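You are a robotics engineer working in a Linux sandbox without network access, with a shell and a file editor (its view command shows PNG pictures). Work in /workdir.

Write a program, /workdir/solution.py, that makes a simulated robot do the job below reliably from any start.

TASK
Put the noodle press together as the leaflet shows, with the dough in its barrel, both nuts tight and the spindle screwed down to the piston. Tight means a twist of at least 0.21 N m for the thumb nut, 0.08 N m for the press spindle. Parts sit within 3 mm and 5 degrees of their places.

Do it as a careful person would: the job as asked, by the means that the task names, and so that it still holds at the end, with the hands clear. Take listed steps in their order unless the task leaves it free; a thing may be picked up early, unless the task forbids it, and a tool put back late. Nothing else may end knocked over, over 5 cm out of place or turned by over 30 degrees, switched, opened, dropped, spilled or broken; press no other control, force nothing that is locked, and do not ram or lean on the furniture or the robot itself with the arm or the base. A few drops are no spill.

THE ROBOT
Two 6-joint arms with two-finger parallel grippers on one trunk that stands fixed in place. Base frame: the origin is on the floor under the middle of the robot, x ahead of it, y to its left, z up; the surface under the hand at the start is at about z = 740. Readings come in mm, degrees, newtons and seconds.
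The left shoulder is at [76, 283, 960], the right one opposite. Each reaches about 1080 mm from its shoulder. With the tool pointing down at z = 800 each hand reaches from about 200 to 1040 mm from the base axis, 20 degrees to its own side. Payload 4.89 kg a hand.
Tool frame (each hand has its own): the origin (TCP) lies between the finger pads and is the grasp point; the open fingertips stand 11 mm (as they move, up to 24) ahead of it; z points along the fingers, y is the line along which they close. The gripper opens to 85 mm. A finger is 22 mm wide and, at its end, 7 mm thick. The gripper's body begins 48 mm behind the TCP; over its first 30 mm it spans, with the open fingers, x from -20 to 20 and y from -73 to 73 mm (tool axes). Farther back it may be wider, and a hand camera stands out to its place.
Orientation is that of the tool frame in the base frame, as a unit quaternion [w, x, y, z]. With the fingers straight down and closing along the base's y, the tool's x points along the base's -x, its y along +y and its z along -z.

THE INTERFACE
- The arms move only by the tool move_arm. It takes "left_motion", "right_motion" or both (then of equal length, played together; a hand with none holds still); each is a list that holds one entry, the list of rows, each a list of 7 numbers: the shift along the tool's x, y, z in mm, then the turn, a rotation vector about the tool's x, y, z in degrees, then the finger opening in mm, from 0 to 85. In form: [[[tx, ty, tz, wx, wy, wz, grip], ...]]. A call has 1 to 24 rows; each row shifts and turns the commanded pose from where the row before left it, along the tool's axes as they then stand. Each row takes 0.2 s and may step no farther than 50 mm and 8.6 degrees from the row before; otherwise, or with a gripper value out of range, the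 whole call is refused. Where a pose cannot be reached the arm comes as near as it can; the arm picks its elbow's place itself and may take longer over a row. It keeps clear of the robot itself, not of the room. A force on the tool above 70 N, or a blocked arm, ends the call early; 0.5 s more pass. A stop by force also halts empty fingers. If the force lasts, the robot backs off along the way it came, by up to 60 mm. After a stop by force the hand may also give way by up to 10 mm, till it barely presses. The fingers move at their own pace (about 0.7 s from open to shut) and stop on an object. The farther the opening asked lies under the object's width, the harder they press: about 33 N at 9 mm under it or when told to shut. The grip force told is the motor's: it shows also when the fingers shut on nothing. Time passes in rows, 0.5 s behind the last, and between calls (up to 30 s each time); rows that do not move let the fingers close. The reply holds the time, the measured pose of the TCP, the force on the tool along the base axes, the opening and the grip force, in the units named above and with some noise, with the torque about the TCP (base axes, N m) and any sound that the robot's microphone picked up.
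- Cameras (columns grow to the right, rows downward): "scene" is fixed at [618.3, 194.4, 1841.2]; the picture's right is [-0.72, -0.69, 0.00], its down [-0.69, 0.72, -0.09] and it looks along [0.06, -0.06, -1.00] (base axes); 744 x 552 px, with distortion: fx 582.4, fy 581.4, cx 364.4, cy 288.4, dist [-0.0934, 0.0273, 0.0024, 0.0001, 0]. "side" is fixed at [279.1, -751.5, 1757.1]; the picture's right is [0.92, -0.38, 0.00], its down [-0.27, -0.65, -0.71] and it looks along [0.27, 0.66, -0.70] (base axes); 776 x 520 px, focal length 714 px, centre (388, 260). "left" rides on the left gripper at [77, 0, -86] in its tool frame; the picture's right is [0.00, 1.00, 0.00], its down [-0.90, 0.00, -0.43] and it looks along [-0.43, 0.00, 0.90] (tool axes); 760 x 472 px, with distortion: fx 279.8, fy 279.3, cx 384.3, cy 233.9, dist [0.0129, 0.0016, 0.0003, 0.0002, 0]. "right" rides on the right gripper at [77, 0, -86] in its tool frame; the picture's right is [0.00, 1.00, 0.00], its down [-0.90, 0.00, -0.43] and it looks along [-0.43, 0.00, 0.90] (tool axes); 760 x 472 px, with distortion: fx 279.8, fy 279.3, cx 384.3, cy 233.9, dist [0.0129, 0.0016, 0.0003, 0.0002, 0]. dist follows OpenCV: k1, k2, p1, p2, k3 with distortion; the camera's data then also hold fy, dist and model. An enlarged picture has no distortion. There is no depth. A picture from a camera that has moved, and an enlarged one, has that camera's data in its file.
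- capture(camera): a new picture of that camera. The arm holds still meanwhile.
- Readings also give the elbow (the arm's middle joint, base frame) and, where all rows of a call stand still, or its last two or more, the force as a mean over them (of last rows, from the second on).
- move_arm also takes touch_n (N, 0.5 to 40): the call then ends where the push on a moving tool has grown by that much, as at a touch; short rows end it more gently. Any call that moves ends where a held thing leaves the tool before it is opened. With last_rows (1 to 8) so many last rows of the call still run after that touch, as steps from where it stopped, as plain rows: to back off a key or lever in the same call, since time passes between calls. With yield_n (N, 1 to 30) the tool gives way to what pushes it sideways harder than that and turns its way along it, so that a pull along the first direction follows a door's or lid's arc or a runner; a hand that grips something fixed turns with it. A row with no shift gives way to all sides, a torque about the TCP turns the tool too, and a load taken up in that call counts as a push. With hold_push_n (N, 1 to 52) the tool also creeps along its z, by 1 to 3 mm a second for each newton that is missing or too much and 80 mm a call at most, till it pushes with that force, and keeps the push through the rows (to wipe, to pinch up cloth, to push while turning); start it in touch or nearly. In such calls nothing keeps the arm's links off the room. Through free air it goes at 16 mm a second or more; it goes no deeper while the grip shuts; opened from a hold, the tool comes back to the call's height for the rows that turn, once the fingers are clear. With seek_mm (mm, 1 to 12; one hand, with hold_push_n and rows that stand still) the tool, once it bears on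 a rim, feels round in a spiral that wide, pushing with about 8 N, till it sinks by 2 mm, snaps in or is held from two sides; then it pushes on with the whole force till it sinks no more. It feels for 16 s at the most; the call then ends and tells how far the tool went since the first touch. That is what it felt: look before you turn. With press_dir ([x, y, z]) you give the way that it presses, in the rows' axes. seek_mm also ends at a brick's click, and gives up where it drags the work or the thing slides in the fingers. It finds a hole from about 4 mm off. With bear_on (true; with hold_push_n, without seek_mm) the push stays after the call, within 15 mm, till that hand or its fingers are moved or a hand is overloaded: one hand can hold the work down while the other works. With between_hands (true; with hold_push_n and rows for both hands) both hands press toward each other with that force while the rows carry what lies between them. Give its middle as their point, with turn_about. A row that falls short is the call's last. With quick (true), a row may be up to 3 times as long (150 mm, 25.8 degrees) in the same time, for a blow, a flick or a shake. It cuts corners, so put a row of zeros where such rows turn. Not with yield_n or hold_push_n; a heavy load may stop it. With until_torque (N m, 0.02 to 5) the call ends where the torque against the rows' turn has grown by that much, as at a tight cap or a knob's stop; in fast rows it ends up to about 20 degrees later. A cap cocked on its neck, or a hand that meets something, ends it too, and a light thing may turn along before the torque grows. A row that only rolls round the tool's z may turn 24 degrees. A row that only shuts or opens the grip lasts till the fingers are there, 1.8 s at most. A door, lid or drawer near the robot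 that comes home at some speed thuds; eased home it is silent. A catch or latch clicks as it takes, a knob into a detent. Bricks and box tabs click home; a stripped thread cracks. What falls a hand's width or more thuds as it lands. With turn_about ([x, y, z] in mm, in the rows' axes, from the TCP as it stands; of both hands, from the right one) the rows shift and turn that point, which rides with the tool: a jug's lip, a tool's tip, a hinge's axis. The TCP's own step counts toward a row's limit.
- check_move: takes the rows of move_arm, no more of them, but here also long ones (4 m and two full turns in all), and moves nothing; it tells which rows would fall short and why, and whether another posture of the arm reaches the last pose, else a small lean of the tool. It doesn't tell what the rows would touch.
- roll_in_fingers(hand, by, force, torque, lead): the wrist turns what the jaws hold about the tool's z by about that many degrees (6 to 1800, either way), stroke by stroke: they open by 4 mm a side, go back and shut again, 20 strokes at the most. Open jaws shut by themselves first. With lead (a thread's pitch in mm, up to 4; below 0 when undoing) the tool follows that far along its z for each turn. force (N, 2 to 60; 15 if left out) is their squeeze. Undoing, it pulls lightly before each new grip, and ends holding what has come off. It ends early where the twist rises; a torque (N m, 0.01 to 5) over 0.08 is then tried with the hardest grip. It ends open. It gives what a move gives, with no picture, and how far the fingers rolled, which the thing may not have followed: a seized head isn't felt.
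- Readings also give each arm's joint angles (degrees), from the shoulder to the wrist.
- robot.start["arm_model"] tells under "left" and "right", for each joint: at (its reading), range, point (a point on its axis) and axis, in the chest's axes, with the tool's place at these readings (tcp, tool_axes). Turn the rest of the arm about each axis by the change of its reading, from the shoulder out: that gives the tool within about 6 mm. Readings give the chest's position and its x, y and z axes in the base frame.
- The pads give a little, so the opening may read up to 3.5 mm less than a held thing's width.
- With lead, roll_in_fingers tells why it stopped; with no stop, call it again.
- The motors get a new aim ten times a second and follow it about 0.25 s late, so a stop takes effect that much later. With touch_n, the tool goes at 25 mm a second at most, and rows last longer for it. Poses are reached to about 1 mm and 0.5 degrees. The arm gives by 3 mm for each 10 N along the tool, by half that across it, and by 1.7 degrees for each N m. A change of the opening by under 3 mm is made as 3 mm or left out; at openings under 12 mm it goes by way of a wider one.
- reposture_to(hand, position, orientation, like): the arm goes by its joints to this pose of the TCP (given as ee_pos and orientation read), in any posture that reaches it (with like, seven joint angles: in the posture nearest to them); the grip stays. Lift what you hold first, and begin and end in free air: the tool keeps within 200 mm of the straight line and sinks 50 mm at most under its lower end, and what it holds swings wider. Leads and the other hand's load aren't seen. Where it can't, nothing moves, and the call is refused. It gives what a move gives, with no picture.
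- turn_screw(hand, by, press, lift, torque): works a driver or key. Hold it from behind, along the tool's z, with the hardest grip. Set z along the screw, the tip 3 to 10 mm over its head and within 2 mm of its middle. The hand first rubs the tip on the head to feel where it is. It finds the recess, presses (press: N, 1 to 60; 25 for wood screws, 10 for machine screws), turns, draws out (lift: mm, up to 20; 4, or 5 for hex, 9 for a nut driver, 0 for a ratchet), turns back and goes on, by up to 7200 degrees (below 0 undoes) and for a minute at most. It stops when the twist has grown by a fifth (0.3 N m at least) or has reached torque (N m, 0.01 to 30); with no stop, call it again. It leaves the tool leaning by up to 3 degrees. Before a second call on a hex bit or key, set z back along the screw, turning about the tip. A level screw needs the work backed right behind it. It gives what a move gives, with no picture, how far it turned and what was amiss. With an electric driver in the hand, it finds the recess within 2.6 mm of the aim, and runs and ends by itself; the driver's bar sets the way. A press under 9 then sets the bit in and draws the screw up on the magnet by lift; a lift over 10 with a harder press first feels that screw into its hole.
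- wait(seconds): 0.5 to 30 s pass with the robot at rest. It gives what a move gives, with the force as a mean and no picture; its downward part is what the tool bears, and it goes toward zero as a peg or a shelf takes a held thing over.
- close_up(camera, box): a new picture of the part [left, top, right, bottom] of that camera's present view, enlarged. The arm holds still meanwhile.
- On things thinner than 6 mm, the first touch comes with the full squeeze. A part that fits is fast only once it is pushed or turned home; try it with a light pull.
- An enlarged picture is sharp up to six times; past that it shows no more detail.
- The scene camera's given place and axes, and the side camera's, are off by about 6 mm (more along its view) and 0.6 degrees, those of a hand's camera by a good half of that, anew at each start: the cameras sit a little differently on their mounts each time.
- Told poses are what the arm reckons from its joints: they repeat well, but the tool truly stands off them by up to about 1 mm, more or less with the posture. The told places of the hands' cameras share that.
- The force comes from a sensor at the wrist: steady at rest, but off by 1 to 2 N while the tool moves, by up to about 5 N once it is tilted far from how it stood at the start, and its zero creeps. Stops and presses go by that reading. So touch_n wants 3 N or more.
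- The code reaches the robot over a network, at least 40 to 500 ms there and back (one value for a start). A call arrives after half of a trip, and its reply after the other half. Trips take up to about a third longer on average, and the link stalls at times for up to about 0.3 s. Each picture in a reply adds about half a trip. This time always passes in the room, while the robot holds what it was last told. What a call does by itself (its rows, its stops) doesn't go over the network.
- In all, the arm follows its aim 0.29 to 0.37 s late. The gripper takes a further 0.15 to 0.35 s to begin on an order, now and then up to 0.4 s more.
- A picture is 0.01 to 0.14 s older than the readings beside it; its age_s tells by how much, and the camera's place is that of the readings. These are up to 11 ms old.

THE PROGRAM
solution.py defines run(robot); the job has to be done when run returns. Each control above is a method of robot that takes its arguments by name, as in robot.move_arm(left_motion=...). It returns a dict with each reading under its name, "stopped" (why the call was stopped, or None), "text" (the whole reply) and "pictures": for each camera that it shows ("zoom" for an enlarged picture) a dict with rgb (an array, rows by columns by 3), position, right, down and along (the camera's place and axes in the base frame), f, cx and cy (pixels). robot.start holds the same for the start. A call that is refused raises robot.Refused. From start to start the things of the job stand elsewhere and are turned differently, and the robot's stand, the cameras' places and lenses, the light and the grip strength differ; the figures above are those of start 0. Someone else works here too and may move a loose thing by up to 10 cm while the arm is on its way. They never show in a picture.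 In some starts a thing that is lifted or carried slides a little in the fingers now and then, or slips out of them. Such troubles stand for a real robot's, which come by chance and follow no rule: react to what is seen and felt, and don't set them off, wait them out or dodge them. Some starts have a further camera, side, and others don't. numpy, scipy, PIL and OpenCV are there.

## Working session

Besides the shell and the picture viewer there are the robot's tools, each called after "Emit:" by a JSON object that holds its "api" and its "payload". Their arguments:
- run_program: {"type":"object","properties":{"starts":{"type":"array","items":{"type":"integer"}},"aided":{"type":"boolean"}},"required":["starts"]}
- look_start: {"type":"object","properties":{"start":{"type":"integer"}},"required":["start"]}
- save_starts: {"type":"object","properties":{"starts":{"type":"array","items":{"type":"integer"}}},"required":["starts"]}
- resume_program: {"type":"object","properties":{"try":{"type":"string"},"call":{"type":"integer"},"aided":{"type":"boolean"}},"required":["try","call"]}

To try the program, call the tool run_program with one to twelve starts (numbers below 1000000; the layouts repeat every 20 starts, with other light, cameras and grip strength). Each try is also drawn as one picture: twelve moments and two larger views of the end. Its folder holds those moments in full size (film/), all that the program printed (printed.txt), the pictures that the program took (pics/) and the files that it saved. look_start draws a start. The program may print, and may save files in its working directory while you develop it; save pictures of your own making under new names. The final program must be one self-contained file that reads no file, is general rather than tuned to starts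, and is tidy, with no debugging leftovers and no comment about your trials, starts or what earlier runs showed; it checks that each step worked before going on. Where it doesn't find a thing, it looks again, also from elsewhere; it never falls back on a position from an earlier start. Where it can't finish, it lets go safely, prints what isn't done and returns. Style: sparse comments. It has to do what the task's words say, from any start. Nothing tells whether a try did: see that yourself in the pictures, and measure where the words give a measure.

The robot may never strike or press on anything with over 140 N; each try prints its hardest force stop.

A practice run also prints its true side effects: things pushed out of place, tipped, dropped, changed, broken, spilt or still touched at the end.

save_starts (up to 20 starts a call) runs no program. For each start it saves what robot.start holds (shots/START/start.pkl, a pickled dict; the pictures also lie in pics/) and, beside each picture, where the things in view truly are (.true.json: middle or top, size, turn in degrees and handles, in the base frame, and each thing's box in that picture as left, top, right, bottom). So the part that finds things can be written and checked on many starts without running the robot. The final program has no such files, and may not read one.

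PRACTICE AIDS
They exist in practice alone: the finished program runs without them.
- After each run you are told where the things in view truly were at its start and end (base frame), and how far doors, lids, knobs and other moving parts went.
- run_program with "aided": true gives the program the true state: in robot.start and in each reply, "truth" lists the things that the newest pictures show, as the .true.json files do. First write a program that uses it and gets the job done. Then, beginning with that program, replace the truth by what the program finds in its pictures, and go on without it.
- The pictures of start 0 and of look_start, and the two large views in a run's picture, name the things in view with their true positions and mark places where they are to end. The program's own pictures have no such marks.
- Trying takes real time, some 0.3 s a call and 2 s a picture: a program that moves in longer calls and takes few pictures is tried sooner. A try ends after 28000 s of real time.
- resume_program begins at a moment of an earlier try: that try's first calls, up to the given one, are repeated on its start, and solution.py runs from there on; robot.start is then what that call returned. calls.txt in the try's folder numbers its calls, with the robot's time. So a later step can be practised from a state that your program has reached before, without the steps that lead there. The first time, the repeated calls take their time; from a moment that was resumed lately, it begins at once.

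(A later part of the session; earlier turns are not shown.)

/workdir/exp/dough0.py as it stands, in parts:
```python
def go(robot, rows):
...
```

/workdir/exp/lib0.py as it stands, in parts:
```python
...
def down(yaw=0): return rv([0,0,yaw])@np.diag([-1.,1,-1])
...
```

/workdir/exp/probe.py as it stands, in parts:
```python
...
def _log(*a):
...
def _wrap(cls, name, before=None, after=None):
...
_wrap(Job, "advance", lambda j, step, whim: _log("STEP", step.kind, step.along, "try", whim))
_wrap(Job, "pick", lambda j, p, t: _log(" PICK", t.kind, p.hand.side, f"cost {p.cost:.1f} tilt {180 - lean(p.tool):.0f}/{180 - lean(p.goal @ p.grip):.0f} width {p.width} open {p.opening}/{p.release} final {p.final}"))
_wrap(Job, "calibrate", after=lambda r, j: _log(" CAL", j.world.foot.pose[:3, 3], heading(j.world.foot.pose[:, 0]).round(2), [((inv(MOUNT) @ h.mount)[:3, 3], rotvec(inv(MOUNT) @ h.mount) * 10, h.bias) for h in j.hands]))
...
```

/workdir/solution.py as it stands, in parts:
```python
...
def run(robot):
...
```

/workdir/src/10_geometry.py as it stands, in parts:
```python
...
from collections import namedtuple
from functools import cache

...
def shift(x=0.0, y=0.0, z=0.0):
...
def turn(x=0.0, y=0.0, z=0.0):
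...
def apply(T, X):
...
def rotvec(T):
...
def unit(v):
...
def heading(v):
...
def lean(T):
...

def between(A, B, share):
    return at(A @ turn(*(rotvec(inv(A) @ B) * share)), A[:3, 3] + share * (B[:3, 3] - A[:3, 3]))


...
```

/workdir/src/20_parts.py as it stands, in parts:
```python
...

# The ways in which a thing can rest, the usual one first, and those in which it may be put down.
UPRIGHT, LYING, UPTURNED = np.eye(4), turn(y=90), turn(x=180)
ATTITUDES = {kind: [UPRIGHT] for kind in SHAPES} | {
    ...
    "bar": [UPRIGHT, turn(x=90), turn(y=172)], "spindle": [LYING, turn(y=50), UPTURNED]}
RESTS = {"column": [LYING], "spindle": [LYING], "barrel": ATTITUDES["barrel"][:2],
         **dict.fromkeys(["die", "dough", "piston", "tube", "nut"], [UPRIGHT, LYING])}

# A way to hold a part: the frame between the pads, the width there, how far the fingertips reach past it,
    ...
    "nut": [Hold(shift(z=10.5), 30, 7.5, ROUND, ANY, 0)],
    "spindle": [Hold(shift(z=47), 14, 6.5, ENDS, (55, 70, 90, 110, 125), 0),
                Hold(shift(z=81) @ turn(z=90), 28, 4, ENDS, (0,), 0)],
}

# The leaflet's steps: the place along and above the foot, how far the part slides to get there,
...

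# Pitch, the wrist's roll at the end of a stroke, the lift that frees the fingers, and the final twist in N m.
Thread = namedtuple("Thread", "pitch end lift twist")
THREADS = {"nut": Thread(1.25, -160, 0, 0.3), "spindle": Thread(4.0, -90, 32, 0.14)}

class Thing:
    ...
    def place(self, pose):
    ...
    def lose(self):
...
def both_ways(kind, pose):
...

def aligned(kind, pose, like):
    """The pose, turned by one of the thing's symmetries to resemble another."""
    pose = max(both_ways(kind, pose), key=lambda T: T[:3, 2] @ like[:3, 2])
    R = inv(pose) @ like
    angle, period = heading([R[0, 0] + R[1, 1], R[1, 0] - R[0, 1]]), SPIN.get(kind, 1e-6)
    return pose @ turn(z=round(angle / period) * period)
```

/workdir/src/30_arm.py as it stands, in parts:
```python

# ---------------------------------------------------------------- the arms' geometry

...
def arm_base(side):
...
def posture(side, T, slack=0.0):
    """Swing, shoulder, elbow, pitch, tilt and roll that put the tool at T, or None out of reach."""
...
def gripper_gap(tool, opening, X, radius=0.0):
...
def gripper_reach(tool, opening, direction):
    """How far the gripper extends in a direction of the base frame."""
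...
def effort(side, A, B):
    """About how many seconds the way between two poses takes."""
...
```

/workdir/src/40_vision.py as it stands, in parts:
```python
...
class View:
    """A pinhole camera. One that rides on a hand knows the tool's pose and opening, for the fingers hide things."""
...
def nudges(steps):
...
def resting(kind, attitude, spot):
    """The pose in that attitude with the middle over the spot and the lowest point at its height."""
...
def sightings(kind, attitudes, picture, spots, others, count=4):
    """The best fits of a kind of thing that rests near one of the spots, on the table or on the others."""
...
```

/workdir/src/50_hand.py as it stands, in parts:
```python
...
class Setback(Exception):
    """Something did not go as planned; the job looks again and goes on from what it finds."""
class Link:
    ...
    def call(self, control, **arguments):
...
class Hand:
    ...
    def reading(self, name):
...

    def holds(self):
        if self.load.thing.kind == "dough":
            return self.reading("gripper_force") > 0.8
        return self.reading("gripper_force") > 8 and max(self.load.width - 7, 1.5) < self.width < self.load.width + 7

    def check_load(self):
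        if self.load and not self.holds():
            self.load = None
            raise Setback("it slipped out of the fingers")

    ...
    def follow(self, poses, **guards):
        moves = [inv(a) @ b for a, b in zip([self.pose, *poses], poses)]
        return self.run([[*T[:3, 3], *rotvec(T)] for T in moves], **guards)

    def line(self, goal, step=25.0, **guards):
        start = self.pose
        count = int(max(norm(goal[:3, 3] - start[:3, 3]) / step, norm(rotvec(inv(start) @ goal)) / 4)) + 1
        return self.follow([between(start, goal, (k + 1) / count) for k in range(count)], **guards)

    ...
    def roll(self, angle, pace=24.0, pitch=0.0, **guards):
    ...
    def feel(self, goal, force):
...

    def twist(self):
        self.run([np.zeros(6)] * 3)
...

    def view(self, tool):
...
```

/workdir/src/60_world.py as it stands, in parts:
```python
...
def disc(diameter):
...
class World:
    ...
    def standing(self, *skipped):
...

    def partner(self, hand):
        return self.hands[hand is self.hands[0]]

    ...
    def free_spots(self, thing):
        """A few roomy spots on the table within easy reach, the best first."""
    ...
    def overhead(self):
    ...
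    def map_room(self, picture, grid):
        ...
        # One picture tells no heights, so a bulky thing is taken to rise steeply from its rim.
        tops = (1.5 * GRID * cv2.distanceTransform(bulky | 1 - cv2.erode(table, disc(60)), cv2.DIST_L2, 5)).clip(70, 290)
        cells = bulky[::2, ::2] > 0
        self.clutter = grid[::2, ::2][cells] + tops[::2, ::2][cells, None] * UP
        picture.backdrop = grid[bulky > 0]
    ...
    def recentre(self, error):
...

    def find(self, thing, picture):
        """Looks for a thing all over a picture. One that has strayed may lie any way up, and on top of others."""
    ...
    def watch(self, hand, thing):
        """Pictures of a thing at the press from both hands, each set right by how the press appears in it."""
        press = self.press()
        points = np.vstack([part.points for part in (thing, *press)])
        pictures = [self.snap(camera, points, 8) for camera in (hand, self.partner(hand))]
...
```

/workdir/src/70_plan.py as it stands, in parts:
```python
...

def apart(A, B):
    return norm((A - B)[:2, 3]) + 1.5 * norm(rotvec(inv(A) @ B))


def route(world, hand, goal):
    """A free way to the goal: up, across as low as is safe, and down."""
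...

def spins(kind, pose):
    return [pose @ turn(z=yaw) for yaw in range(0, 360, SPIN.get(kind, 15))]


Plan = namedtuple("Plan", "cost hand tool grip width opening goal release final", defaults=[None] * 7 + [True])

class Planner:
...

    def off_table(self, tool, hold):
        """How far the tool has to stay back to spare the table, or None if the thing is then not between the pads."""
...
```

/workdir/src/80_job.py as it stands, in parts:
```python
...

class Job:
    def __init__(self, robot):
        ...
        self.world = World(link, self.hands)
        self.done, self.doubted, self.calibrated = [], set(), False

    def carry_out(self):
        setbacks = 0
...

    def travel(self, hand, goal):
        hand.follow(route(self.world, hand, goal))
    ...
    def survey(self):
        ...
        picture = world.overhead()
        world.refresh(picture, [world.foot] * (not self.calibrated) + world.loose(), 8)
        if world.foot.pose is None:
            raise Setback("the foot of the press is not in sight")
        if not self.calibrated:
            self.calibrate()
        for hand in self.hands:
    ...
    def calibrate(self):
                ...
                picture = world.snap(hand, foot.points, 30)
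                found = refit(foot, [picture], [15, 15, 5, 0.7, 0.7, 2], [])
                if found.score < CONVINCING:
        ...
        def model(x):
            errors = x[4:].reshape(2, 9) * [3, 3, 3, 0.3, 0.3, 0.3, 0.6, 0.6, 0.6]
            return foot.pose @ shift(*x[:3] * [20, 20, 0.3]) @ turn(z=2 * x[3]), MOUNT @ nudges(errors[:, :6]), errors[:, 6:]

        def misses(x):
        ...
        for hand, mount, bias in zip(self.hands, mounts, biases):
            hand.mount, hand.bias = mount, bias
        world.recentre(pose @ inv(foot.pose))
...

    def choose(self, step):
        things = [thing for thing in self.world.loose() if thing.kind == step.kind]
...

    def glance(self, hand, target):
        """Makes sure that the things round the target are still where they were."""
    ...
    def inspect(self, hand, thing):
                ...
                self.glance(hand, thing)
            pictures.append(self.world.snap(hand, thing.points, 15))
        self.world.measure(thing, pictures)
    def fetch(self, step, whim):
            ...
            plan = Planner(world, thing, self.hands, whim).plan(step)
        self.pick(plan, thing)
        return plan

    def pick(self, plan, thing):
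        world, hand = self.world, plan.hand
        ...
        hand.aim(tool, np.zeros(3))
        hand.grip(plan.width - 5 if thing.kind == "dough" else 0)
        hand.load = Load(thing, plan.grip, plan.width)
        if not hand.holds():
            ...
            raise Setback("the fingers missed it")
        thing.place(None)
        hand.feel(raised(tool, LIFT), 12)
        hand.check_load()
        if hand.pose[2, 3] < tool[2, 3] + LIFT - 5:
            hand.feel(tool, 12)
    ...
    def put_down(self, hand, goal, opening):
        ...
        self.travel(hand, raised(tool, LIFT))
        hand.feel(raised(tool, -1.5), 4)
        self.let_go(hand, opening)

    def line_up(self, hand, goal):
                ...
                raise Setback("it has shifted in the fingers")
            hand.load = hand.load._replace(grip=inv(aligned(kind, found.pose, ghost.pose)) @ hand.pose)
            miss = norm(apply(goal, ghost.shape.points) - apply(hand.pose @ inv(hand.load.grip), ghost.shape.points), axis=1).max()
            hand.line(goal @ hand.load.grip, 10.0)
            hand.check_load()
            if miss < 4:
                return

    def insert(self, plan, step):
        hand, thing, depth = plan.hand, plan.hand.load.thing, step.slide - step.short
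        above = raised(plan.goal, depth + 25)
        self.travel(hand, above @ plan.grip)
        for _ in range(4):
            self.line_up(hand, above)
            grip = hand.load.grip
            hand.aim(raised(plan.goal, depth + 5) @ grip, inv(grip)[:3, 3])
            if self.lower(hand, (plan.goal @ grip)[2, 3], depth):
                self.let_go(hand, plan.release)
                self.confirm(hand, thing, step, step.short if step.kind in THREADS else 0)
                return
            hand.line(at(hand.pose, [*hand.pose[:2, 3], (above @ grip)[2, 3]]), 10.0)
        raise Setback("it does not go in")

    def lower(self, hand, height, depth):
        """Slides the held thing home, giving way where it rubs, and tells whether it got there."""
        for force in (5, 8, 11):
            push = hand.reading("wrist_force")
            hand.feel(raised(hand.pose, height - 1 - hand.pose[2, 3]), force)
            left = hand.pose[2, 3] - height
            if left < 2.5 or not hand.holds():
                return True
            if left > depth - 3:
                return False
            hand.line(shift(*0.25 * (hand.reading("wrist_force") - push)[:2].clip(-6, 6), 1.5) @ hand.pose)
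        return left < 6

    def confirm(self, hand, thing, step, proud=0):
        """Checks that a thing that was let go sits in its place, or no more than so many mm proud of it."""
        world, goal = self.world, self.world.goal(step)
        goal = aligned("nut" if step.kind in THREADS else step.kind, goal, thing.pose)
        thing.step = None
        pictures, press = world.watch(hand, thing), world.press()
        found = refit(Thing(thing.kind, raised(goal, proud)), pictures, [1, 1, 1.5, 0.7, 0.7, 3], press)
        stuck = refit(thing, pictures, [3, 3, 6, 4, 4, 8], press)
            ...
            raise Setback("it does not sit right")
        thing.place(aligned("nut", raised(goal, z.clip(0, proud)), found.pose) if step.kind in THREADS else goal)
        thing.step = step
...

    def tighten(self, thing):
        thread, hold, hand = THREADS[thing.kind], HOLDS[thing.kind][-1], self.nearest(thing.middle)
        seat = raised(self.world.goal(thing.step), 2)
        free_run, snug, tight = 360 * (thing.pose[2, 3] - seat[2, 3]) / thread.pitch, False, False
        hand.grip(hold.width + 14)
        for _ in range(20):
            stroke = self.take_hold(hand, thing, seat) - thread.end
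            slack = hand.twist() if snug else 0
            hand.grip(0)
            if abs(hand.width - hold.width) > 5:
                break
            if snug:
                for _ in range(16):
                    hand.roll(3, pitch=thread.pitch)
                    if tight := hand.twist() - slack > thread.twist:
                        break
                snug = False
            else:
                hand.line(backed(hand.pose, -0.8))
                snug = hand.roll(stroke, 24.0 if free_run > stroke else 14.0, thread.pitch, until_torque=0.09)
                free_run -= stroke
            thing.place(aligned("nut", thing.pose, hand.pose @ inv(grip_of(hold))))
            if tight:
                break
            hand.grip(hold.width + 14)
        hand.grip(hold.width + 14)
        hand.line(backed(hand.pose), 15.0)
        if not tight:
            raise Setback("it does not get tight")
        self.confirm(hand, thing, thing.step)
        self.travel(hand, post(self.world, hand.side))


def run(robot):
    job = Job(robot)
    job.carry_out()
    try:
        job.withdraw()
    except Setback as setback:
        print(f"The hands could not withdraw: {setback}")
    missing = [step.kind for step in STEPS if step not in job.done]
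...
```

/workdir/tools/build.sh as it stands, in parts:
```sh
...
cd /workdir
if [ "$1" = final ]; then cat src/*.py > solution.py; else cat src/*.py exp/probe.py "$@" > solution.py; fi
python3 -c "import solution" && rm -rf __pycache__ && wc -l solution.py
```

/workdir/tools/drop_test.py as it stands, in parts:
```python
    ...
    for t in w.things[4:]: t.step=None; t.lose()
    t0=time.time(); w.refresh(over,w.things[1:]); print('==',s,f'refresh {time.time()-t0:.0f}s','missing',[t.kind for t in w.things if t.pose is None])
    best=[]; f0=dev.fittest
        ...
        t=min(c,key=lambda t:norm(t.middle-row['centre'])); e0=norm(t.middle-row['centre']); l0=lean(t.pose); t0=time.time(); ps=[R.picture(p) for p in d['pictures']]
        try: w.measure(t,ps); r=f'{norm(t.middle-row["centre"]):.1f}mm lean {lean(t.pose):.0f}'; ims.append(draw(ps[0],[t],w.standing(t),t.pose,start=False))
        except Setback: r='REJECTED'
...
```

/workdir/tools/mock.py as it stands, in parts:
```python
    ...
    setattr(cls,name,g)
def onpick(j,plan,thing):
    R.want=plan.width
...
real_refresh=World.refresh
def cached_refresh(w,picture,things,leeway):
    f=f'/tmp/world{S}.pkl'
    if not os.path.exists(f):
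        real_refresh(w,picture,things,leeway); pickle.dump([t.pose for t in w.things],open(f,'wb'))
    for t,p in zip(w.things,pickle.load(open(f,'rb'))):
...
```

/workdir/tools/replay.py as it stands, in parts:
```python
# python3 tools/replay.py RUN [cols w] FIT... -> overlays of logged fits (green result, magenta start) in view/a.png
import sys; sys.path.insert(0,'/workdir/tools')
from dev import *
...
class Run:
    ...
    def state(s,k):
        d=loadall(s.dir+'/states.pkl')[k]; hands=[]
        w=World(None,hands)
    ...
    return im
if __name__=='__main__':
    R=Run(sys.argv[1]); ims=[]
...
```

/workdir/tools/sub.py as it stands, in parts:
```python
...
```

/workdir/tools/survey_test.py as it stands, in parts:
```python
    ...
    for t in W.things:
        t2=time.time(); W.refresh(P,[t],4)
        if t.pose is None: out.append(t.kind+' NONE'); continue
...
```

View /workdir/view/a.png

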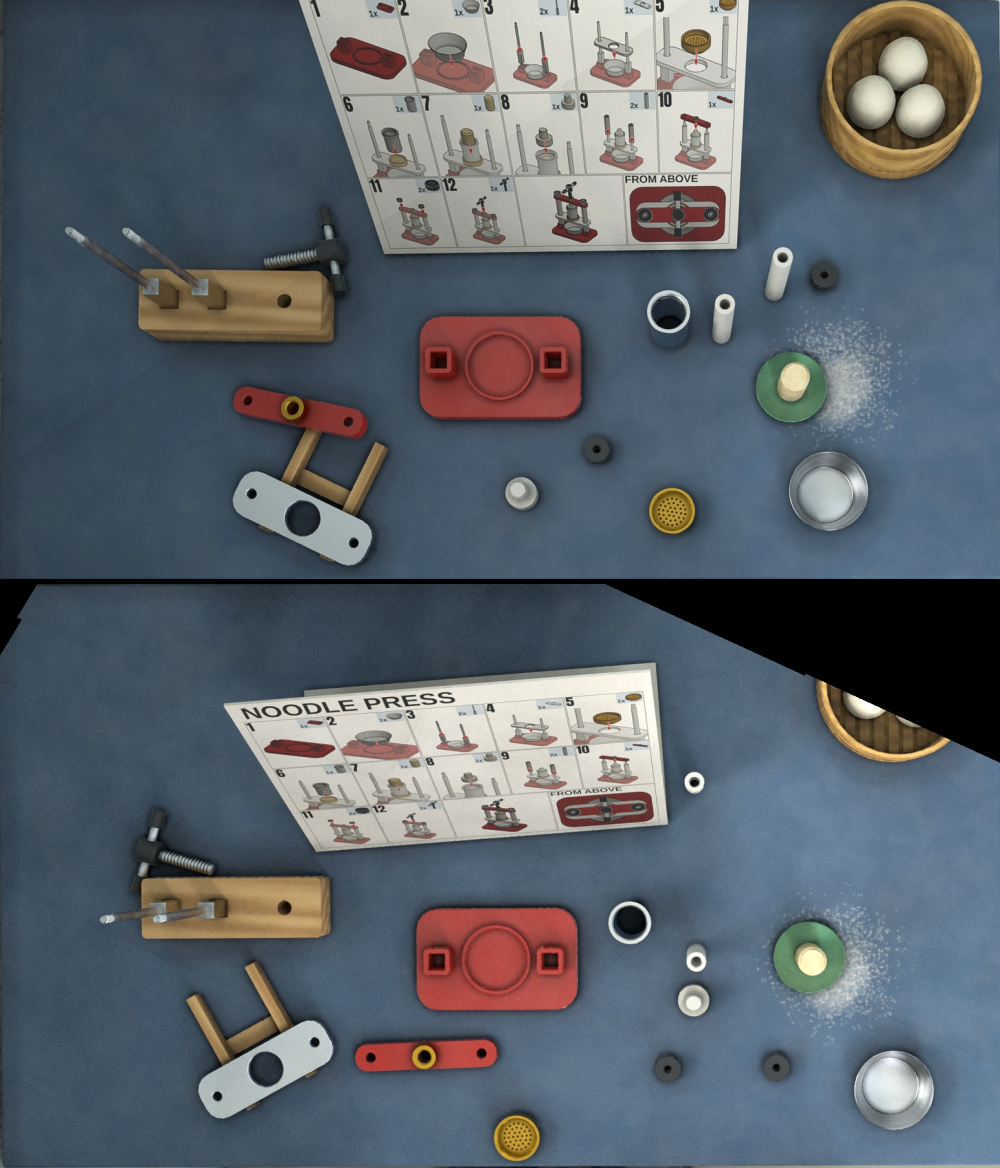

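```bash
cd /workdir; mkdir -p old; cp -r src old/src_ctx4; cat > /tmp/e.py <<'E'
import sys; sys.path.insert(0,'/workdir/tools')
from sub import sub
# ---- parts
sub('parts','''RESTS = {"column": [LYING], "spindle": [LYING], "barrel": ATTITUDES["barrel"][:2],
         **dict.fromkeys(["die", "dough", "piston", "tube", "nut"], [UPRIGHT, LYING])}
''','''RESTS = {"column": [LYING], "spindle": [LYING], "barrel": ATTITUDES["barrel"][:2], "die": [UPRIGHT, turn(y=75)],
         "bar": [UPRIGHT, turn(x=50), turn(x=90), turn(x=128)],
         **dict.fromkeys(["dough", "piston", "tube", "nut"], [UPRIGHT, LYING])}
''')
sub('parts','''# The ways in which a thing can rest, the usual one first, and those in which it may be put down.
''','''# The ways in which a thing can rest, the usual one first, and those in which it may be put down to settle.
''')
sub('parts','''(55, 70, 90, 110, 125), 0),
''','''(55, 70, 90, 110, 125), 0),
                Hold(shift(z=22), 14, 6.5, ENDS, (90, 110, 70), 6),
                Hold(HANDLE @ shift(z=40), 14, 6.5, ENDS, (90, 70, 110), 5),
''')
sub('parts','''Thread(1.25, -160, 0, 0.3), "spindle": Thread(4.0, -90, 32, 0.14)}''','''Thread(1.25, -160, 0, 0.21), "spindle": Thread(4.0, -90, 32, 0.08)}''')
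sub('parts','and the final twist in N m','and the twist asked for in N m')
sub('parts','''def aligned(kind, pose, like):
    """The pose, turned by one of the thing's symmetries to resemble another."""
    pose = max(both_ways(kind, pose), key=lambda T: T[:3, 2] @ like[:3, 2])
    R = inv(pose) @ like
    angle, period = heading([R[0, 0] + R[1, 1], R[1, 0] - R[0, 1]]), SPIN.get(kind, 1e-6)
    return pose @ turn(z=round(angle / period) * period)
''','''def spins(pose, period=None):
    return [pose @ turn(z=yaw) for yaw in range(0, 360, period or 15)]


def spun(pose, like, period=None):
    """The pose, turned about its axis to resemble another."""
    R = inv(pose) @ like
    angle = heading([R[0, 0] + R[1, 1], R[1, 0] - R[0, 1]])
    return pose @ turn(z=round(angle / period) * period if period else angle)


def aligned(kind, pose, like):
    return spun(max(both_ways(kind, pose), key=lambda T: T[:3, 2] @ like[:3, 2]), like, SPIN.get(kind))
''')
# ---- hand
sub('hand','''    def holds(self):
        if self.load.thing.kind == "dough":
            return self.reading("gripper_force") > 0.8
''','''    def squeeze(self):
        return np.mean([self.link.call("wait", seconds=0.5)[f"{self.side}_gripper_force"] for _ in range(4)])

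    def holds(self):
        if self.load.thing.kind == "dough":
            return self.reading("gripper_force") > 0.7 or self.squeeze() > 0.25
''')
sub('hand','''            self.load = None
            raise Setback("it slipped''','''            self.load.thing.lose()
            self.load = None
            raise Setback("it slipped''')
sub('hand','''        moves = [inv(a) @ b for a, b in zip([self.pose, *poses], poses)]
        return self.run([[*T[:3, 3], *rotvec(T)] for T in moves], **guards)
''','''        moves = [inv(a) @ b for a, b in zip([self.pose, *poses], poses)]
        stopped = self.run([[*T[:3, 3], *rotvec(T)] for T in moves], **guards)
        if stopped and "left the tool" in self.link.readings["stopped"] and self.load and self.holds():
            reached = np.argmin([norm((pose - self.pose) * [60, 60, 60, 1]) for pose in poses])
            return self.follow(poses[reached + 1:], **guards)
        return stopped
''')
sub('hand','''    def twist(self):''','''    def clasp(self, width):
        """Closes on something soft no farther than it takes to feel it."""
        for less in (2, 3, 4):
            self.grip(width + 7)
            self.grip(width - less)
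            if self.squeeze() > 0.6:
                return

    def twist(self):''')
# ---- world
sub('world','''    def partner(self, hand):''','''    def mounted(self, step):
        return next((thing for thing in self.things if thing.step == step), None)

    def partner(self, hand):''')
sub('world','''    def find(self, thing, picture):''','''    def follow_press(self, picture):
        """Finds the foot with all that it bears, and tells whether it has stayed in its place."""
        press, before = self.press(), self.foot.pose
        if before is not None:
            found = fit(press, [picture], [8, 8, 0, 0, 0, 2], finest=0.6)
            if found.score > CONVINCING and apart(found.pose, before) < 4:
                return True
        fits = sightings("foot", [UPRIGHT], picture, self.spots, [])
        if not fits or fits[0].score < DOUBTFUL:
            raise Setback("the foot of the press is not in sight")
        self.foot.place(fits[0].pose if before is None else aligned("foot", fits[0].pose, before))
        for part in press[1:]:
            part.place(self.foot.pose @ inv(before) @ part.pose)
        return False

    def find(self, thing, picture):''')
sub('world','''        tops = (1.5 * GRID * cv2.distanceTransform(bulky | 1 - cv2.erode(table, disc(60)), cv2.DIST_L2, 5)).clip(70, 290)
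        cells = bulky[::2, ::2] > 0
''','''        inset = GRID * cv2.distanceTransform(bulky | 1 - cv2.erode(table, disc(60)), cv2.DIST_L2, 5)
        tops, cells = (1.5 * inset).clip(70, 290), bulky[::2, ::2] > 0
''')
# ---- plan
A='''def apart(A, B):
    return norm((A - B)[:2, 3]) + 1.5 * norm(rotvec(inv(A) @ B))


'''
sub('plan',A,''); sub('geometry','def between(A',A+'def between(A')
sub('plan','''def spins(kind, pose):
    return [pose @ turn(z=yaw) for yaw in range(0, 360, SPIN.get(kind, 15))]


''','')
s=open('/workdir/src/70_plan.py').read(); s=s[:s.index('    def off_table(self')]+'''    def too_low(self, tool, width):
        return np.ceil(max(self.world.height + 1.9 + gripper_reach(tool, width, -UP), 0))

    def grips(self, pose, hold, tilt):
        """Tool poses and grips with a cost, slid along the pads where that is needed to spare the table."""
        for start, yaw in itertools.product(both_ways(self.thing.kind, pose), hold.turns):
            grip = grip_of(hold, yaw, tilt)
            up = (start @ grip)[2, :3] * [1, 0, 1]
            slide = self.too_low(start @ grip, hold.width) * up / (up @ up + 1e-9)
            grip = grip @ shift(*slide)
            if (abs(slide[0]) < 8.5 and 0 <= -slide[2] <= hold.depth - 1.5 + abs(slide[0]) / 2
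                    and gripper_gap(grip, hold.width + 9, self.thing.shape.points) >= 1):
                yield start @ grip, grip, norm(slide) / 3

    def transfer(self, pose, goals, rise):
        best, limit = Plan(np.inf), np.inf
        for (base, hold, tilt), hand in itertools.product(self.ways, self.hands):
            if base > limit:
                break
            reach = norm((pose[:3, 3] - arm_base(hand.side))[:2]) / 200
            for tool, grip, extra in self.grips(pose, hold, tilt):
                cost, opening = self.stance(hand, tool, hold.width, LIFT)
                cost += base + reach + extra + 0.2 * effort(hand.side, hand.pose, backed(tool))
                for goal in goals:
                    if cost < best.cost and (fall := self.too_low(goal @ grip, hold.width)) <= 12:
                        goal = raised(goal, fall)
                        more, release = self.stance(hand, goal @ grip, hold.width, rise)
                        if cost + more < best.cost:
                            more += fall / 2 + 0.2 * effort(hand.side, tool, goal @ grip)
                        if cost + more < best.cost:
                            best = Plan(cost + more, hand, tool, grip, hold.width, opening, goal, release)
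                            limit = min(limit, base + 2.1)
        return best

    def resting_places(self):
        """Poses in which the thing could be put down on the table, each with the turns that are as good."""
        kind = self.thing.kind
        for attitude, spot in itertools.product(RESTS.get(kind, [UPRIGHT]), self.world.free_spots(self.thing)):
            for yaw in range(0, SPIN.get(kind, 1) if attitude is UPRIGHT else 360, 30):
                yield spins(resting(kind, turn(z=yaw) @ attitude, spot), SPIN.get(kind))

    def direct(self, pose, step):
        goals = spins(raised(self.world.goal(step), step.short), None if step.kind in THREADS else SPIN.get(step.kind))
        return self.transfer(pose, goals, step.slide - step.short + 35)

    def plan(self, step):
        """The way to the thing's place, or else to a spot on the table where it lies better."""
        plan, detours = self.direct(self.thing.pose, step), []
        if plan.hand:
            return plan
        for places in self.resting_places():
            plan = self.transfer(self.thing.pose, places, LIFT)._replace(final=False)
            if plan.hand and self.direct(plan.goal, step).hand:
                return plan
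            detours += [plan] if plan.hand else []
        if not detours:
            raise Setback("no grip on it is free")
        return detours[0]

    def way_down(self):
        """A place on the table for the thing as it is held, and the opening with which to let go."""
        hand, = self.hands
        _, grip, width = hand.load
        for height, places in itertools.product((0, 4, 15), self.resting_places()):
            stances = [self.stance(hand, raised(place, height) @ grip, width, LIFT) for place in places]
            cost, opening = min(stances)
            if cost < np.inf:
                return raised(places[stances.index((cost, opening))], height), opening
        raise Setback("there is no room to put it down")
'''
open('/workdir/src/70_plan.py','w').write(s)
E
python3 /tmp/e.py; cat > tools/plan_test.py <<'E'
import sys,time; sys.path.insert(0,'/workdir/tools')
from replay import *
def show(p): return f"<{p.hand.side[0]} c{p.cost:.0f} t{180-lean(p.tool):.0f}/{180-lean(p.goal@p.grip):.0f} w{p.width}/{p.opening} g{np.round(p.grip[:3,3])}{'' if p.final else f' RELAY lean {lean(p.goal):.0f}'}>"
def chain(w,t,step):
    out=[]; t0=time.time(); keep=t.pose
    for h in w.hands: h.pose=post(w,h.side)
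    try:
        for _ in range(4):
            p=Planner(w,t,w.hands).plan(step); out.append(show(p))
            if p.final: break
            att=min(ATTITUDES[t.kind],key=lambda A:abs(lean(A)-{('die',75):0,('bar',50):0,('bar',128):90}.get((t.kind,round(lean(p.goal))),lean(p.goal))))
            ax=np.cross(p.goal[:3,2],UP); R=turn(*unit(ax)*(lean(p.goal)-lean(att)))@p.goal
            t.place(resting(t.kind,R,[*apply(p.goal,t.shape.middle)[:2],740]))
    except Setback as e: out.append('FAIL '+str(e))
    t.place(keep)
    return ' '.join(out)+f' {time.time()-t0:.0f}s'
def assemble(w,step,keep):
    for t in w.things: t.step=None
    for s in STEPS[:STEPS.index(step)]:
        t=[t for t in w.things if t.kind==s.kind and not t.step and t is not keep][0]; t.step=s; t.place(w.goal(s))
if __name__=='__main__':
  for n,kind in (('017_start50','spindle'),('017_start53','spindle'),('016_start24','nut')):
    R=Run(n); S=loadall(R.dir+'/states.pkl'); k=[k for k,s in enumerate(S) if 'no grip' in s['tag']][0]
    w,_=R.state(k); t=max((t for t in w.standing() if t.kind==kind and not t.step),key=lambda t:lean(t.pose)); step=[s for s in STEPS if s.kind==kind][0]; assemble(w,step,t)
    print(n,kind,f'{lean(t.pose):.0f}',chain(w,t,step),flush=True)
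E
OMP_NUM_THREADS=1 python3 tools/plan_test.py
```

```text
017_start50 spindle 90 FAIL no grip on it is free 1s
017_start53 spindle 90 <l c10 t0/90 w14/32 g[-18. -40.  80.]> 0s
016_start24 nut 180 <r c18 t45/45 w30/48 g[  3.  11. -10.] RELAY lean 90> <r c8 t60/30 w30/48 g[ 2.  9. 24.]> 8s
```

```bash
cd /workdir; cat > /tmp/a.py <<'E'
import sys; sys.path.insert(0,'/workdir/tools')
from plan_test import *
R=Run('017_start50'); w,_=R.state(1); t=[t for t in w.things if t.kind=='spindle'][0]; assemble(w,STEPS[-1],t)
for h in w.hands: h.pose=post(w,h.side)
P=Planner(w,t,w.hands); h=w.hands[0]
print('clutter',w.clutter.min(0),w.clutter.max(0))
for base,hold,tilt in P.ways:
    for tool,grip,extra in P.grips(t.pose,hold,tilt):
        r=[]
        for pose in (tool,raised(tool,45),backed(tool)):
            q=posture('left',pose); r.append(('ok' if q is not None else 'IK',w.gaps(h,pose,hold.width+9,t).round()[3:]))
        print(hold.frame[:3,3].round(),tilt,tool[:3,0].round(1),r[0],r[2], posture('left',tool,slack=99).round())
E
OMP_NUM_THREADS=1 python3 /tmp/a.py
```

```text
clutter [ 902.5 -551.   810. ] [1169.    232.88 1030.  ]
[ 0.  0. 81.] 0 [-1.  -0.2  0. ] ('IK', array([], dtype=float64)) ('IK', array([], dtype=float64)) [-20.  96.   0.  90.  59.  90.]
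[ 0.  0. 81.] 0 [ 1.   0.2 -0. ] ('IK', array([], dtype=float64)) ('IK', array([], dtype=float64)) [-20.  96.   0.  90.  59. -90.]
[ 0.  0. 47.] 70 [ 0.2 -0.9 -0.3] ('ok', array([ 0.,  0., 45.])) ('ok', array([27., 30., 45.])) [ -9.  70.  35.   7.  19. 110.]
[ 0.  0. 47.] -70 [-0.2  0.9  0.3] ('ok', array([ 0.,  8., 45.])) ('ok', array([27., 30., 45.])) [ -9.  70.  35.   7.  19. -70.]
[ 0.  0. 47.] 90 [ 0.2 -1.  -0. ] ('ok', array([ 0., 30., 45.])) ('ok', array([30., 30., 45.])) [ -3.  62.  50.   0.  -0. 103.]
[ 0.  0. 47.] -90 [-0.2  1.   0. ] ('ok', array([ 0., 30., 45.])) ('ok', array([30., 30., 45.])) [ -3.  62.  50.  -0.  -0. -77.]
[ 0.  0. 47.] 110 [ 0.2 -0.9  0.3] ('ok', array([ 0., 30., 45.])) ('ok', array([23., 30., 45.])) [  3.  59.  60.  -3. -20.  98.]
[ 0.  0. 47.] -110 [-0.2  0.9 -0.3] ('ok', array([ 0., 30., 45.])) ('ok', array([23., 30., 45.])) [  3.  59.  60.  -3. -20. -82.]
[ 0.  0. 47.] -125 [-0.1  0.8 -0.6] ('ok', array([ 0., 30., 45.])) ('ok', array([14., 21.])) [  7.  59.  64.  -2. -35. -86.]
[ 0.  0. 47.] 125 [ 0.1 -0.8  0.6] ('ok', array([ 0., 30., 45.])) ('ok', array([14., 21.])) [  7.  59.  64.  -2. -35.  94.]
[  0. -40.  80.] 90 [ 1.   0.2 -0. ] ('IK', array([30.,  0., 45.])) ('IK', array([30., 25., 45.])) [  -5.   72.   29.    0.   -0. -165.]
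[  0. -40.  80.] -90 [1.  0.2 0. ] ('ok', array([30.,  0., 30., 30., 30., 19., 45.])) ('ok', array([29., 30., 30., 30., 30., 30., 30., 45.])) [  -6.   58.   57.   -0.   -0. -164.]
[ 0.  0. 22.] -90 [-0.2  1.   0. ] ('ok', array([ 0., 30., 45.])) ('ok', array([29., 30., 45.])) [ -1.  60.  53.  -0.  -0. -78.]
[ 0.  0. 22.] 90 [ 0.2 -1.  -0. ] ('ok', array([ 0., 30., 45.])) ('ok', array([29., 30., 45.])) [ -1.  60.  53.   0.  -0. 102.]
[  0. -40.  80.] 70 [ 0.9  0.2 -0.3] ('IK', array([], dtype=float64)) ('IK', array([], dtype=float64)) [  -3.   85.    0.   19.   -5. -167.]
[  0. -40.  80.] 110 [0.9 0.2 0.3] ('ok', array([30.,  0., 45.])) ('ok', array([30., 28., 45.])) [  -6.   62.   59.  -19.    6. -165.]
[  0. -40.  80.] -110 [ 0.9  0.2 -0.3] ('IK', array([30.,  0., 30.,  0., 45.])) ('IK', array([], dtype=float64)) [  -4.   76.   19.   19.   -5. -166.]
[  0. -40.  80.] -70 [0.9 0.2 0.3] ('ok', array([30.,  0., 30., 30., 30., 30., 30., 30., 30., 45.])) ('ok', array([30., 22., 30., 30., 30., 30., 30., 30., 45.])) [  -8.   53.   77.  -19.    6. -163.]
[ 0.  0. 22.] -70 [-0.2  0.9  0.3] ('ok', array([ 0., 29., 45.])) ('ok', array([24., 30., 45.])) [ -7.  67.  40.   6.  19. -71.]
[ 0.  0. 22.] 70 [ 0.2 -0.9 -0.3] ('ok', array([ 0.,  0., 45.])) ('ok', array([24., 30., 45.])) [ -7.  67.  40.   6.  19. 109.]
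[ 0.  0. 22.] 110 [ 0.2 -0.9  0.3] ('ok', array([ 0., 30., 45.])) ('ok', array([22., 45.])) [  5.  58.  61.  -2. -20.  96.]
[ 0.  0. 22.] -110 [-0.2  0.9 -0.3] ('ok', array([ 0., 30., 45.])) ('ok', array([22., 45.])) [  5.  58.  61.  -2. -20. -84.]
```

```bash
cd /workdir; cat > /tmp/e.py <<'E'
import sys; sys.path.insert(0,'/workdir/tools')
from sub import sub
sub('parts','''                Hold(HANDLE @ shift(z=40), 14, 6.5, ENDS, (90, 70, 110), 5),
''','''                *[Hold(HANDLE @ shift(z=40) @ turn(z=half), 14, 6.5, ENDS, (90, 70, 110), 5) for half in ENDS],
''')
s=open('/workdir/src/80_job.py').read()
def cut(a,b,new):
    global s
    i=s.index(a); j=s.index(b,i) if b else len(s); s=s[:i]+new+s[j:]
cut('    def carry_out','    def travel','''    def carry_out(self, step):
        """Tries a step until it has worked, looking at everything anew after each setback."""
        self.doubted.clear()
        for setbacks in range(10):
            try:
                if setbacks or not self.calibrated:
                    self.survey()
                self.advance(step, whim=setbacks)
                return True
            except (Setback, ValueError) as setback:
                print(f"{step.kind}: {setback}")
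        return False

    def advance(self, step, whim):
        world, detours = self.world, 0
        while not world.mounted(step):
            plan = self.fetch(step, whim)
            if plan.final:
                self.insert(plan, step)
            else:
                self.put_down(plan.hand, plan.goal, plan.release)
                detours += 1
            self.travel(plan.hand, post(world, plan.hand.side))
            if detours == 3:
                raise Setback("no grip leads to its place")
        if step.kind in THREADS:
            self.tighten(world.mounted(step))

''')
s=s.replace('''        self.done, self.doubted, self.calibrated = [], set(), False
''','''        self.doubted, self.calibrated = set(), False
''')
cut('        world.refresh(picture, [world.foot]','        if not self.calibrated:\n            self.calibrate()','''        self.calibrated &= world.follow_press(picture)
        world.refresh(picture, world.loose())
''')
s=s.replace('[15, 15, 5, 0.7, 0.7, 2], [])','[15, 15, 5, 0.7, 0.7, 2], world.press()[1:])')
s=s.replace('''            return foot.pose @ shift(*x[:3] * [20, 20, 0.3]) @ turn(z=2 * x[3]), MOUNT @ nudges(errors[:, :6]), errors[:, 6:]
''','''            pose = foot.pose @ shift(*x[:3] * [20, 20, 0.3]) @ turn(z=2 * x[3])
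            return pose, MOUNT @ nudges(errors[:, :6]), errors[:, 6:]
''').replace('hand.mount, hand.bias = mount, bias','hand.mount, hand.bias = mount, hand.bias + bias')
cut('    def choose','    def glance','''    def search(self, thing):
        """Looks for a thing with the hands' cameras, first round the press and then all over the table."""
        world = self.world
        for offset in LOOKOUTS:
            spot = world.spots[norm(world.spots[:, :2] - world.foot.middle[:2] - offset, axis=1).argmin()]
            hand = self.nearest(spot)
            with suppress(Setback):
                self.travel(hand, viewpoint(world, hand, Thing("rest", shift(*spot)), at(DOWN, spot + 150 * UP)))
                world.find(thing, world.snap(hand))
            self.travel(hand, post(world, hand.side))
            if thing.pose is not None:
                return
        raise Setback("it is nowhere to be seen")

    def choose(self, step):
        things = [thing for thing in self.world.loose() if thing.kind == step.kind]
        if all(thing.pose is None for thing in things):
            self.search(things[0])
        return min((thing for thing in things if thing.pose is not None),
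                   key=lambda thing: norm(thing.middle - self.world.goal(step)[:3, 3]))

''')
s=s.replace('self.world.snap(hand, thing.points, 15))','self.world.snap(hand, thing.points, 40 if thing.strayed else 15))')
s=s.replace('''        self.pick(plan, thing)
        return plan

    def pick(self, plan, thing):''','''        mouth = raised(world.goal(step), step.slide + 15)[:3, 3] - thing.pose[:3, 3]
        self.pick(plan, thing, max(LIFT, mouth[2] * (norm(mouth[:2]) < 12)))
        return plan

    def pick(self, plan, thing, rise):''')
s=s.replace('''        hand.grip(plan.width - 5 if thing.kind == "dough" else 0)
''','''        if thing.kind == "dough":
            hand.clasp(plan.width)
        else:
            hand.grip(0)
''').replace('hand.feel(raised(tool, LIFT), 12)','hand.feel(raised(tool, rise), 12)').replace('tool[2, 3] + LIFT - 5','tool[2, 3] + rise - 5')
s=s.replace('''        hand.feel(raised(tool, -1.5), 4)
''','''        hand.feel(raised(tool, -1.5), 4)
        hand.load.thing.strayed = True
''')
s=s.replace('''            hand.load = hand.load._replace(grip=inv(aligned(kind, found.pose, ghost.pose)) @ hand.pose)
            miss = norm(apply(goal, ghost.shape.points) - apply(hand.pose @ inv(hand.load.grip), ghost.shape.points), axis=1).max()
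''','''            ghost.place(aligned(kind, found.pose, ghost.pose))
            hand.load = hand.load._replace(grip=inv(ghost.pose) @ hand.pose)
''').replace('            if miss < 4:\n','            if norm(Thing(kind, goal).points - ghost.points, axis=1).max() < 4:\n')
cut('    def insert','    def lower','''    def insert(self, plan, step):
        """Puts the held thing in its place. If it gets out of sight there, a look from elsewhere decides."""
        hand, thing, proud = plan.hand, plan.hand.load.thing, step.short * (step.kind in THREADS)
        try:
            self.guide(plan, step.slide - step.short)
            self.let_go(hand, plan.release)
            self.confirm(hand, thing, step, proud)
        except Setback:
            if hand.load or thing.pose is not None or apart(hand.pose, plan.goal @ plan.grip) > 90:
                raise
            hand.grip(plan.release)
            eye = hand.view(hand.pose).pose[:3, 3]
            self.travel(hand, post(self.world, hand.side))
            thing.place(raised(plan.goal, proud - step.short))
            self.travel(hand, viewpoint(self.world, hand, thing, at(DOWN, thing.middle + 100 * UP), [eye]))
            self.confirm(hand, thing, step, proud)

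    def guide(self, plan, depth):
        hand, above = plan.hand, raised(plan.goal, depth + 25)
        self.travel(hand, above @ plan.grip)
        for _ in range(4):
            self.line_up(hand, above)
            grip = hand.load.grip
            hand.aim(raised(plan.goal, depth + 5) @ grip, inv(grip)[:3, 3])
            hand.check_load()
            if self.lower(hand, (plan.goal @ grip)[2, 3], depth):
                return
            hand.line(at(hand.pose, [*hand.pose[:2, 3], (above @ grip)[2, 3]]), 10.0)
            hand.check_load()
        raise Setback("it does not go in")

''')
s=s.replace('''        goal = aligned("nut" if step.kind in THREADS else step.kind, goal, thing.pose)
        thing.step = None
        pictures, press = world.watch(hand, thing), world.press()
''','''        goal = spun(goal, thing.pose) if step.kind in THREADS else aligned(step.kind, goal, thing.pose)
        pictures = world.watch(hand, thing)
        thing.step = None
        press = world.press()
''').replace('''            thing.place(None)
            raise Setback("it is not to be seen''','''            thing.lose()
            raise Setback("it is not to be seen''').replace('aligned("nut", ','spun(').replace('spins(thing.kind, spun(seat, thing.pose))','spins(spun(seat, thing.pose), SPIN.get(thing.kind))')
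cut('    def tighten',None,'''    def tighten(self, thing):
        """Runs a screwed thing down in strokes, then turns on by degrees until the twist is safely reached."""
        thread, hold, hand = THREADS[thing.kind], HOLDS[thing.kind][-1], self.nearest(thing.middle)
        seat = raised(self.world.goal(thing.step), 2)
        free_run = 360 * (thing.pose[2, 3] - seat[2, 3]) / thread.pitch
        snug, tight, margin = False, False, 0.09
        hand.grip(hold.width + 14)
        for _ in range(24):
            stroke = self.take_hold(hand, thing, seat) - thread.end
            slack = hand.twist() if snug else 0
            hand.grip(0)
            if abs(hand.width - hold.width) > 5:
                break
            if snug:
                for _ in range(16):
                    hand.roll(3, pitch=thread.pitch)
                    if tight := hand.twist() - slack > thread.twist + margin:
                        break
                snug, margin = False, max(margin - 0.03, 0.03)
            else:
                hand.line(backed(hand.pose, -0.8))
                snug = hand.roll(stroke, 24.0 if free_run > stroke else 14.0, thread.pitch, until_torque=0.09)
                free_run -= stroke
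            thing.place(spun(thing.pose, hand.pose @ inv(grip_of(hold))))
            if tight:
                break
            hand.grip(hold.width + 14)
        hand.grip(hold.width + 14)
        hand.line(backed(hand.pose), 15.0)
        self.confirm(hand, thing, thing.step, 0 if tight else thing.step.short)
        if not tight:
            raise Setback("it does not get tight")
        self.travel(hand, post(self.world, hand.side))

    def finish(self):
        try:
            self.withdraw()
        except Setback as setback:
            print(f"The hands stay over the table: {setback}")
            for hand in self.hands:
                if hand.load:
                    hand.feel(raised(hand.pose, self.world.height - hand.pose[2, 3]), 4)
                    self.let_go(hand, hand.load.width + 9)


def run(robot):
    job = Job(robot)
    missing = [step.kind for step in itertools.dropwhile(job.carry_out, STEPS)]
    job.finish()
    print("Not done: " + ", ".join(missing) if missing else "The noodle press is put together.")
''')
s=s.replace('''class Job:''','''LOOKOUTS = [(-110, 0), (0, -150), (0, 150), (110, 0), *itertools.product((-130, 130, 340), (-400, 400))]


class Job:''')
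open('/workdir/src/80_job.py','w').write(s)
sub('geometry','from functools','from contextlib import suppress\nfrom functools')
sub('world','''        press = self.press()
        points =''','''        press = [part for part in self.press() if part is not thing]
        points =''')
sub('exp/probe.py','lambda j, p, t: _log','lambda j, p, t, rise: _log')
sub('tools/mock.py','cached_refresh(w,picture,things,leeway)','cached_refresh(w,picture,things)')
sub('tools/mock.py','real_refresh(w,picture,things,leeway)','real_refresh(w,picture,things)')
sub('tools/mock.py','def onpick(j,plan,thing):','def onpick(j,plan,thing,rise):')
sub('tools/survey_test.py','W.refresh(P,[t],4)','W.refresh(P,[t])')
E
python3 /tmp/e.py; cat >> exp/probe.py <<'E'
def _guard(name):
    f = getattr(Job, name)
    def g(*a, **k):
        try: return f(*a, **k)
        except Setback: raise
        except Exception:
            _log("SETBACK ERROR", _tb.format_exc()[-900:]); raise
    setattr(Job, name, g)
_guard("advance"); _guard("survey")
_wrap(Hand, "squeeze", after=lambda r, h: _log("NOTE squeeze", round(r, 2), "ask", h.opening, "w", h.width))
E
tools/build.sh; ls /tmp/world*.pkl | wc -l; (OMP_NUM_THREADS=1 python3 tools/mock.py 29 32 > /tmp/m1.txt 2>&1 &  OMP_NUM_THREADS=1 python3 tools/mock.py 35 37 >/tmp/m2.txt 2>&1; wait); cut -c1-500 /tmp/m1.txt /tmp/m2.txt | tail -30
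```

```text
1826 solution.py
20
The noodle press is put together.
29 cpu 51 sim 1001 calls 445 pics 131 dish:r6 t22/22, column:l5, column:l11 t30/60, plate:l8, die:r7 t15/15 RELAY, die:r6, barrel:l4, dough:r5, piston:r4, tube:r5, tube:r7 t45/45, bar:l13 t0/90, nut:r7 t15/15, nut:r5, spindle:l17 t0/90
The noodle press is put together.
32 cpu 51 sim 953 calls 431 pics 127 dish:r6 t22/22, column:l3, column:l3, plate:l7, die:l6, barrel:l3, dough:r4, piston:r5, tube:r5, tube:r5 t15/15, bar:l17 narrow, nut:r6 t15/15, nut:r5, spindle:l7 t20/70
column: the left hand has no free way
column: the left hand has no free way
column: the left hand has no free way
column: the left hand has no free way
column: the left hand has no free way
column: the left hand has no free way
column: the left hand has no free way
column: the left hand has no free way
column: the left hand has no free way
column: the left hand has no free way
Not done: column, plate, die, barrel, dough, piston, tube, tube, bar, nut, nut, spindle
35 cpu 96 sim 364 calls 134 pics 64 dish:r5 t22/22, column:l3, column:l11 RELAY, column:l12 RELAY, column:l13 RELAY, column:l12 RELAY, column:l15 t15/15 RELAY, column:l13 RELAY, column:l15 t15/15 RELAY, column:l13 RELAY, column:l17 t15/15 RELAY, column:l15 RELAY
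bar: no grip on it is free
bar: no grip on it is free
bar: no grip on it is free
bar: no grip on it is free
bar: no grip on it is free
bar: no grip on it is free
bar: no grip on it is free
bar: no grip on it is free
bar: no grip on it is free
bar: no grip on it is free
Not done: bar, nut, nut, spindle
37 cpu 126 sim 1039 calls 346 pics 182 dish:r5 t22/22, column:l3, column:l3, plate:l7, die:r7, barrel:r3, dough:r4, piston:r4, tube:r5, tube:r5
```

```bash
cd /workdir; cat > tools/layout.py <<'E'
# world(S) = offline World of layout S (20..39) from the cached survey, hands at their posts
import sys,os; sys.path.insert(0,'/workdir/tools')
from plan_test import *
from survey_test import FakeLink
def world(S):
    f=f'/workdir/old/layout{S}.pkl'
    if not os.path.exists(f):
        W=World(FakeLink(load_survey(S)),[]); W.overhead()
        pickle.dump((W.corners,W.spots,W.clutter,W.walls,pickle.load(open(f'/tmp/world{S}.pkl','rb'))),open(f,'wb'))
    hands=[]; w=World(None,hands); w.corners,w.spots,w.clutter,w.walls,poses=pickle.load(open(f,'rb'))
    for t,p in zip(w.things,poses): t.place(p)
    w.recentre(aligned('foot',shift(*FOOTS[S%20],740)@turn(z=-90),w.foot.pose)@inv(w.foot.pose))
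    for side in INWARD:
        o=types.SimpleNamespace(side=side,pose=post(w,side),opening=85,span=85,mount=MOUNT,load=None)
        o.view=lambda tool,o=o: View(tool@o.mount,np.array([[280,0,380],[0,280,236],[0,0,1.]]),(760,472),(tool,o.span)); hands.append(o)
    return w
E
head -12 tools/survey_test.py; cat > /tmp/a.py <<'E'
import sys; sys.path.insert(0,'/workdir/tools')
from layout import *
w=world(35); t=[t for t in w.things if t.kind=='column'][1]; step=STEPS[2]; assemble(w,step,t); h=w.hands[0]
print(w.goal(step)[:3,3], w.hands[1].pose[:3,3])
for yaw in (0,90,180,270):
    tool=w.goal(step)@grip_of(HOLDS['column'][0],yaw)
    print(posture('left',tool,99),w.gaps(h,tool,28,t))
w=world(29); t=[t for t in w.things if t.kind=='die'][0]; step=STEPS[4]; assemble(w,step,t); print(t.middle,lean(t.pose),chain(w,t,step))
w=world(37); t=[t for t in w.things if t.kind=='bar'][0]; print(t.middle,lean(t.pose),[(r['name'],r['centre'],r['tilt'],r['yaw']) for r in truth(17) if r['name'] in('bridge bar','plate rest','column holder')])
E
OMP_NUM_THREADS=1 python3 /tmp/a.py
```

```text
import sys,time; sys.path.insert(0,'/workdir/tools')
from dev import *
class FakeLink:
    def __init__(s,D): s.D=D; s.k=0
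    def call(s,c,**k): return {'pictures':{'a':[p for p in s.D['pics'] if p['tag']=='scene'][0]}}
    def close_up(s,*a):
        s.k+=1; return developed({'pictures':{'a':[p for p in s.D['pics'] if p['tag']=='tile'][s.k%9]}})
if __name__=='__main__':
  ims=[]
  for s in map(int,sys.argv[1:]):
    D=load_survey(s); t0=time.time(); W=World(FakeLink(D),[]); P=W.overhead(); th=true_things(D['truth'],s); out=[]; t1=time.time()
    for t in W.things:
[ 560. -106.  754.] [ 419.26 -308.08 1099.3 ]
[-35.81  35.33  75.04   0.    -0.   125.81] [164.73 380.4  608.27  30.    45.  ]
[ -35.81   35.33   75.04    0.     -0.   -144.19] [164.73 344.91 598.78  30.    45.  ]
[-35.81  35.33  75.04   0.    -0.   -54.19] [164.73 380.4  563.28  30.    45.  ]
[-35.81  35.33  75.04   0.    -0.    35.81] [164.73 389.9  598.78  30.    45.  ]
[ 901.2  -105.27  750.5 ] 8.537736462515939e-07 <r c8 t0/0 w54/72 g[ 0.  0. 30.]> 2s
[483.41 305.31 752.81] 172.00000000000006 [('bridge bar', [484.0, 306.0, 762.0], 8, 110.0), ('plate rest', [494.0, 218.0, 748.0], 0, -67.0)]
```

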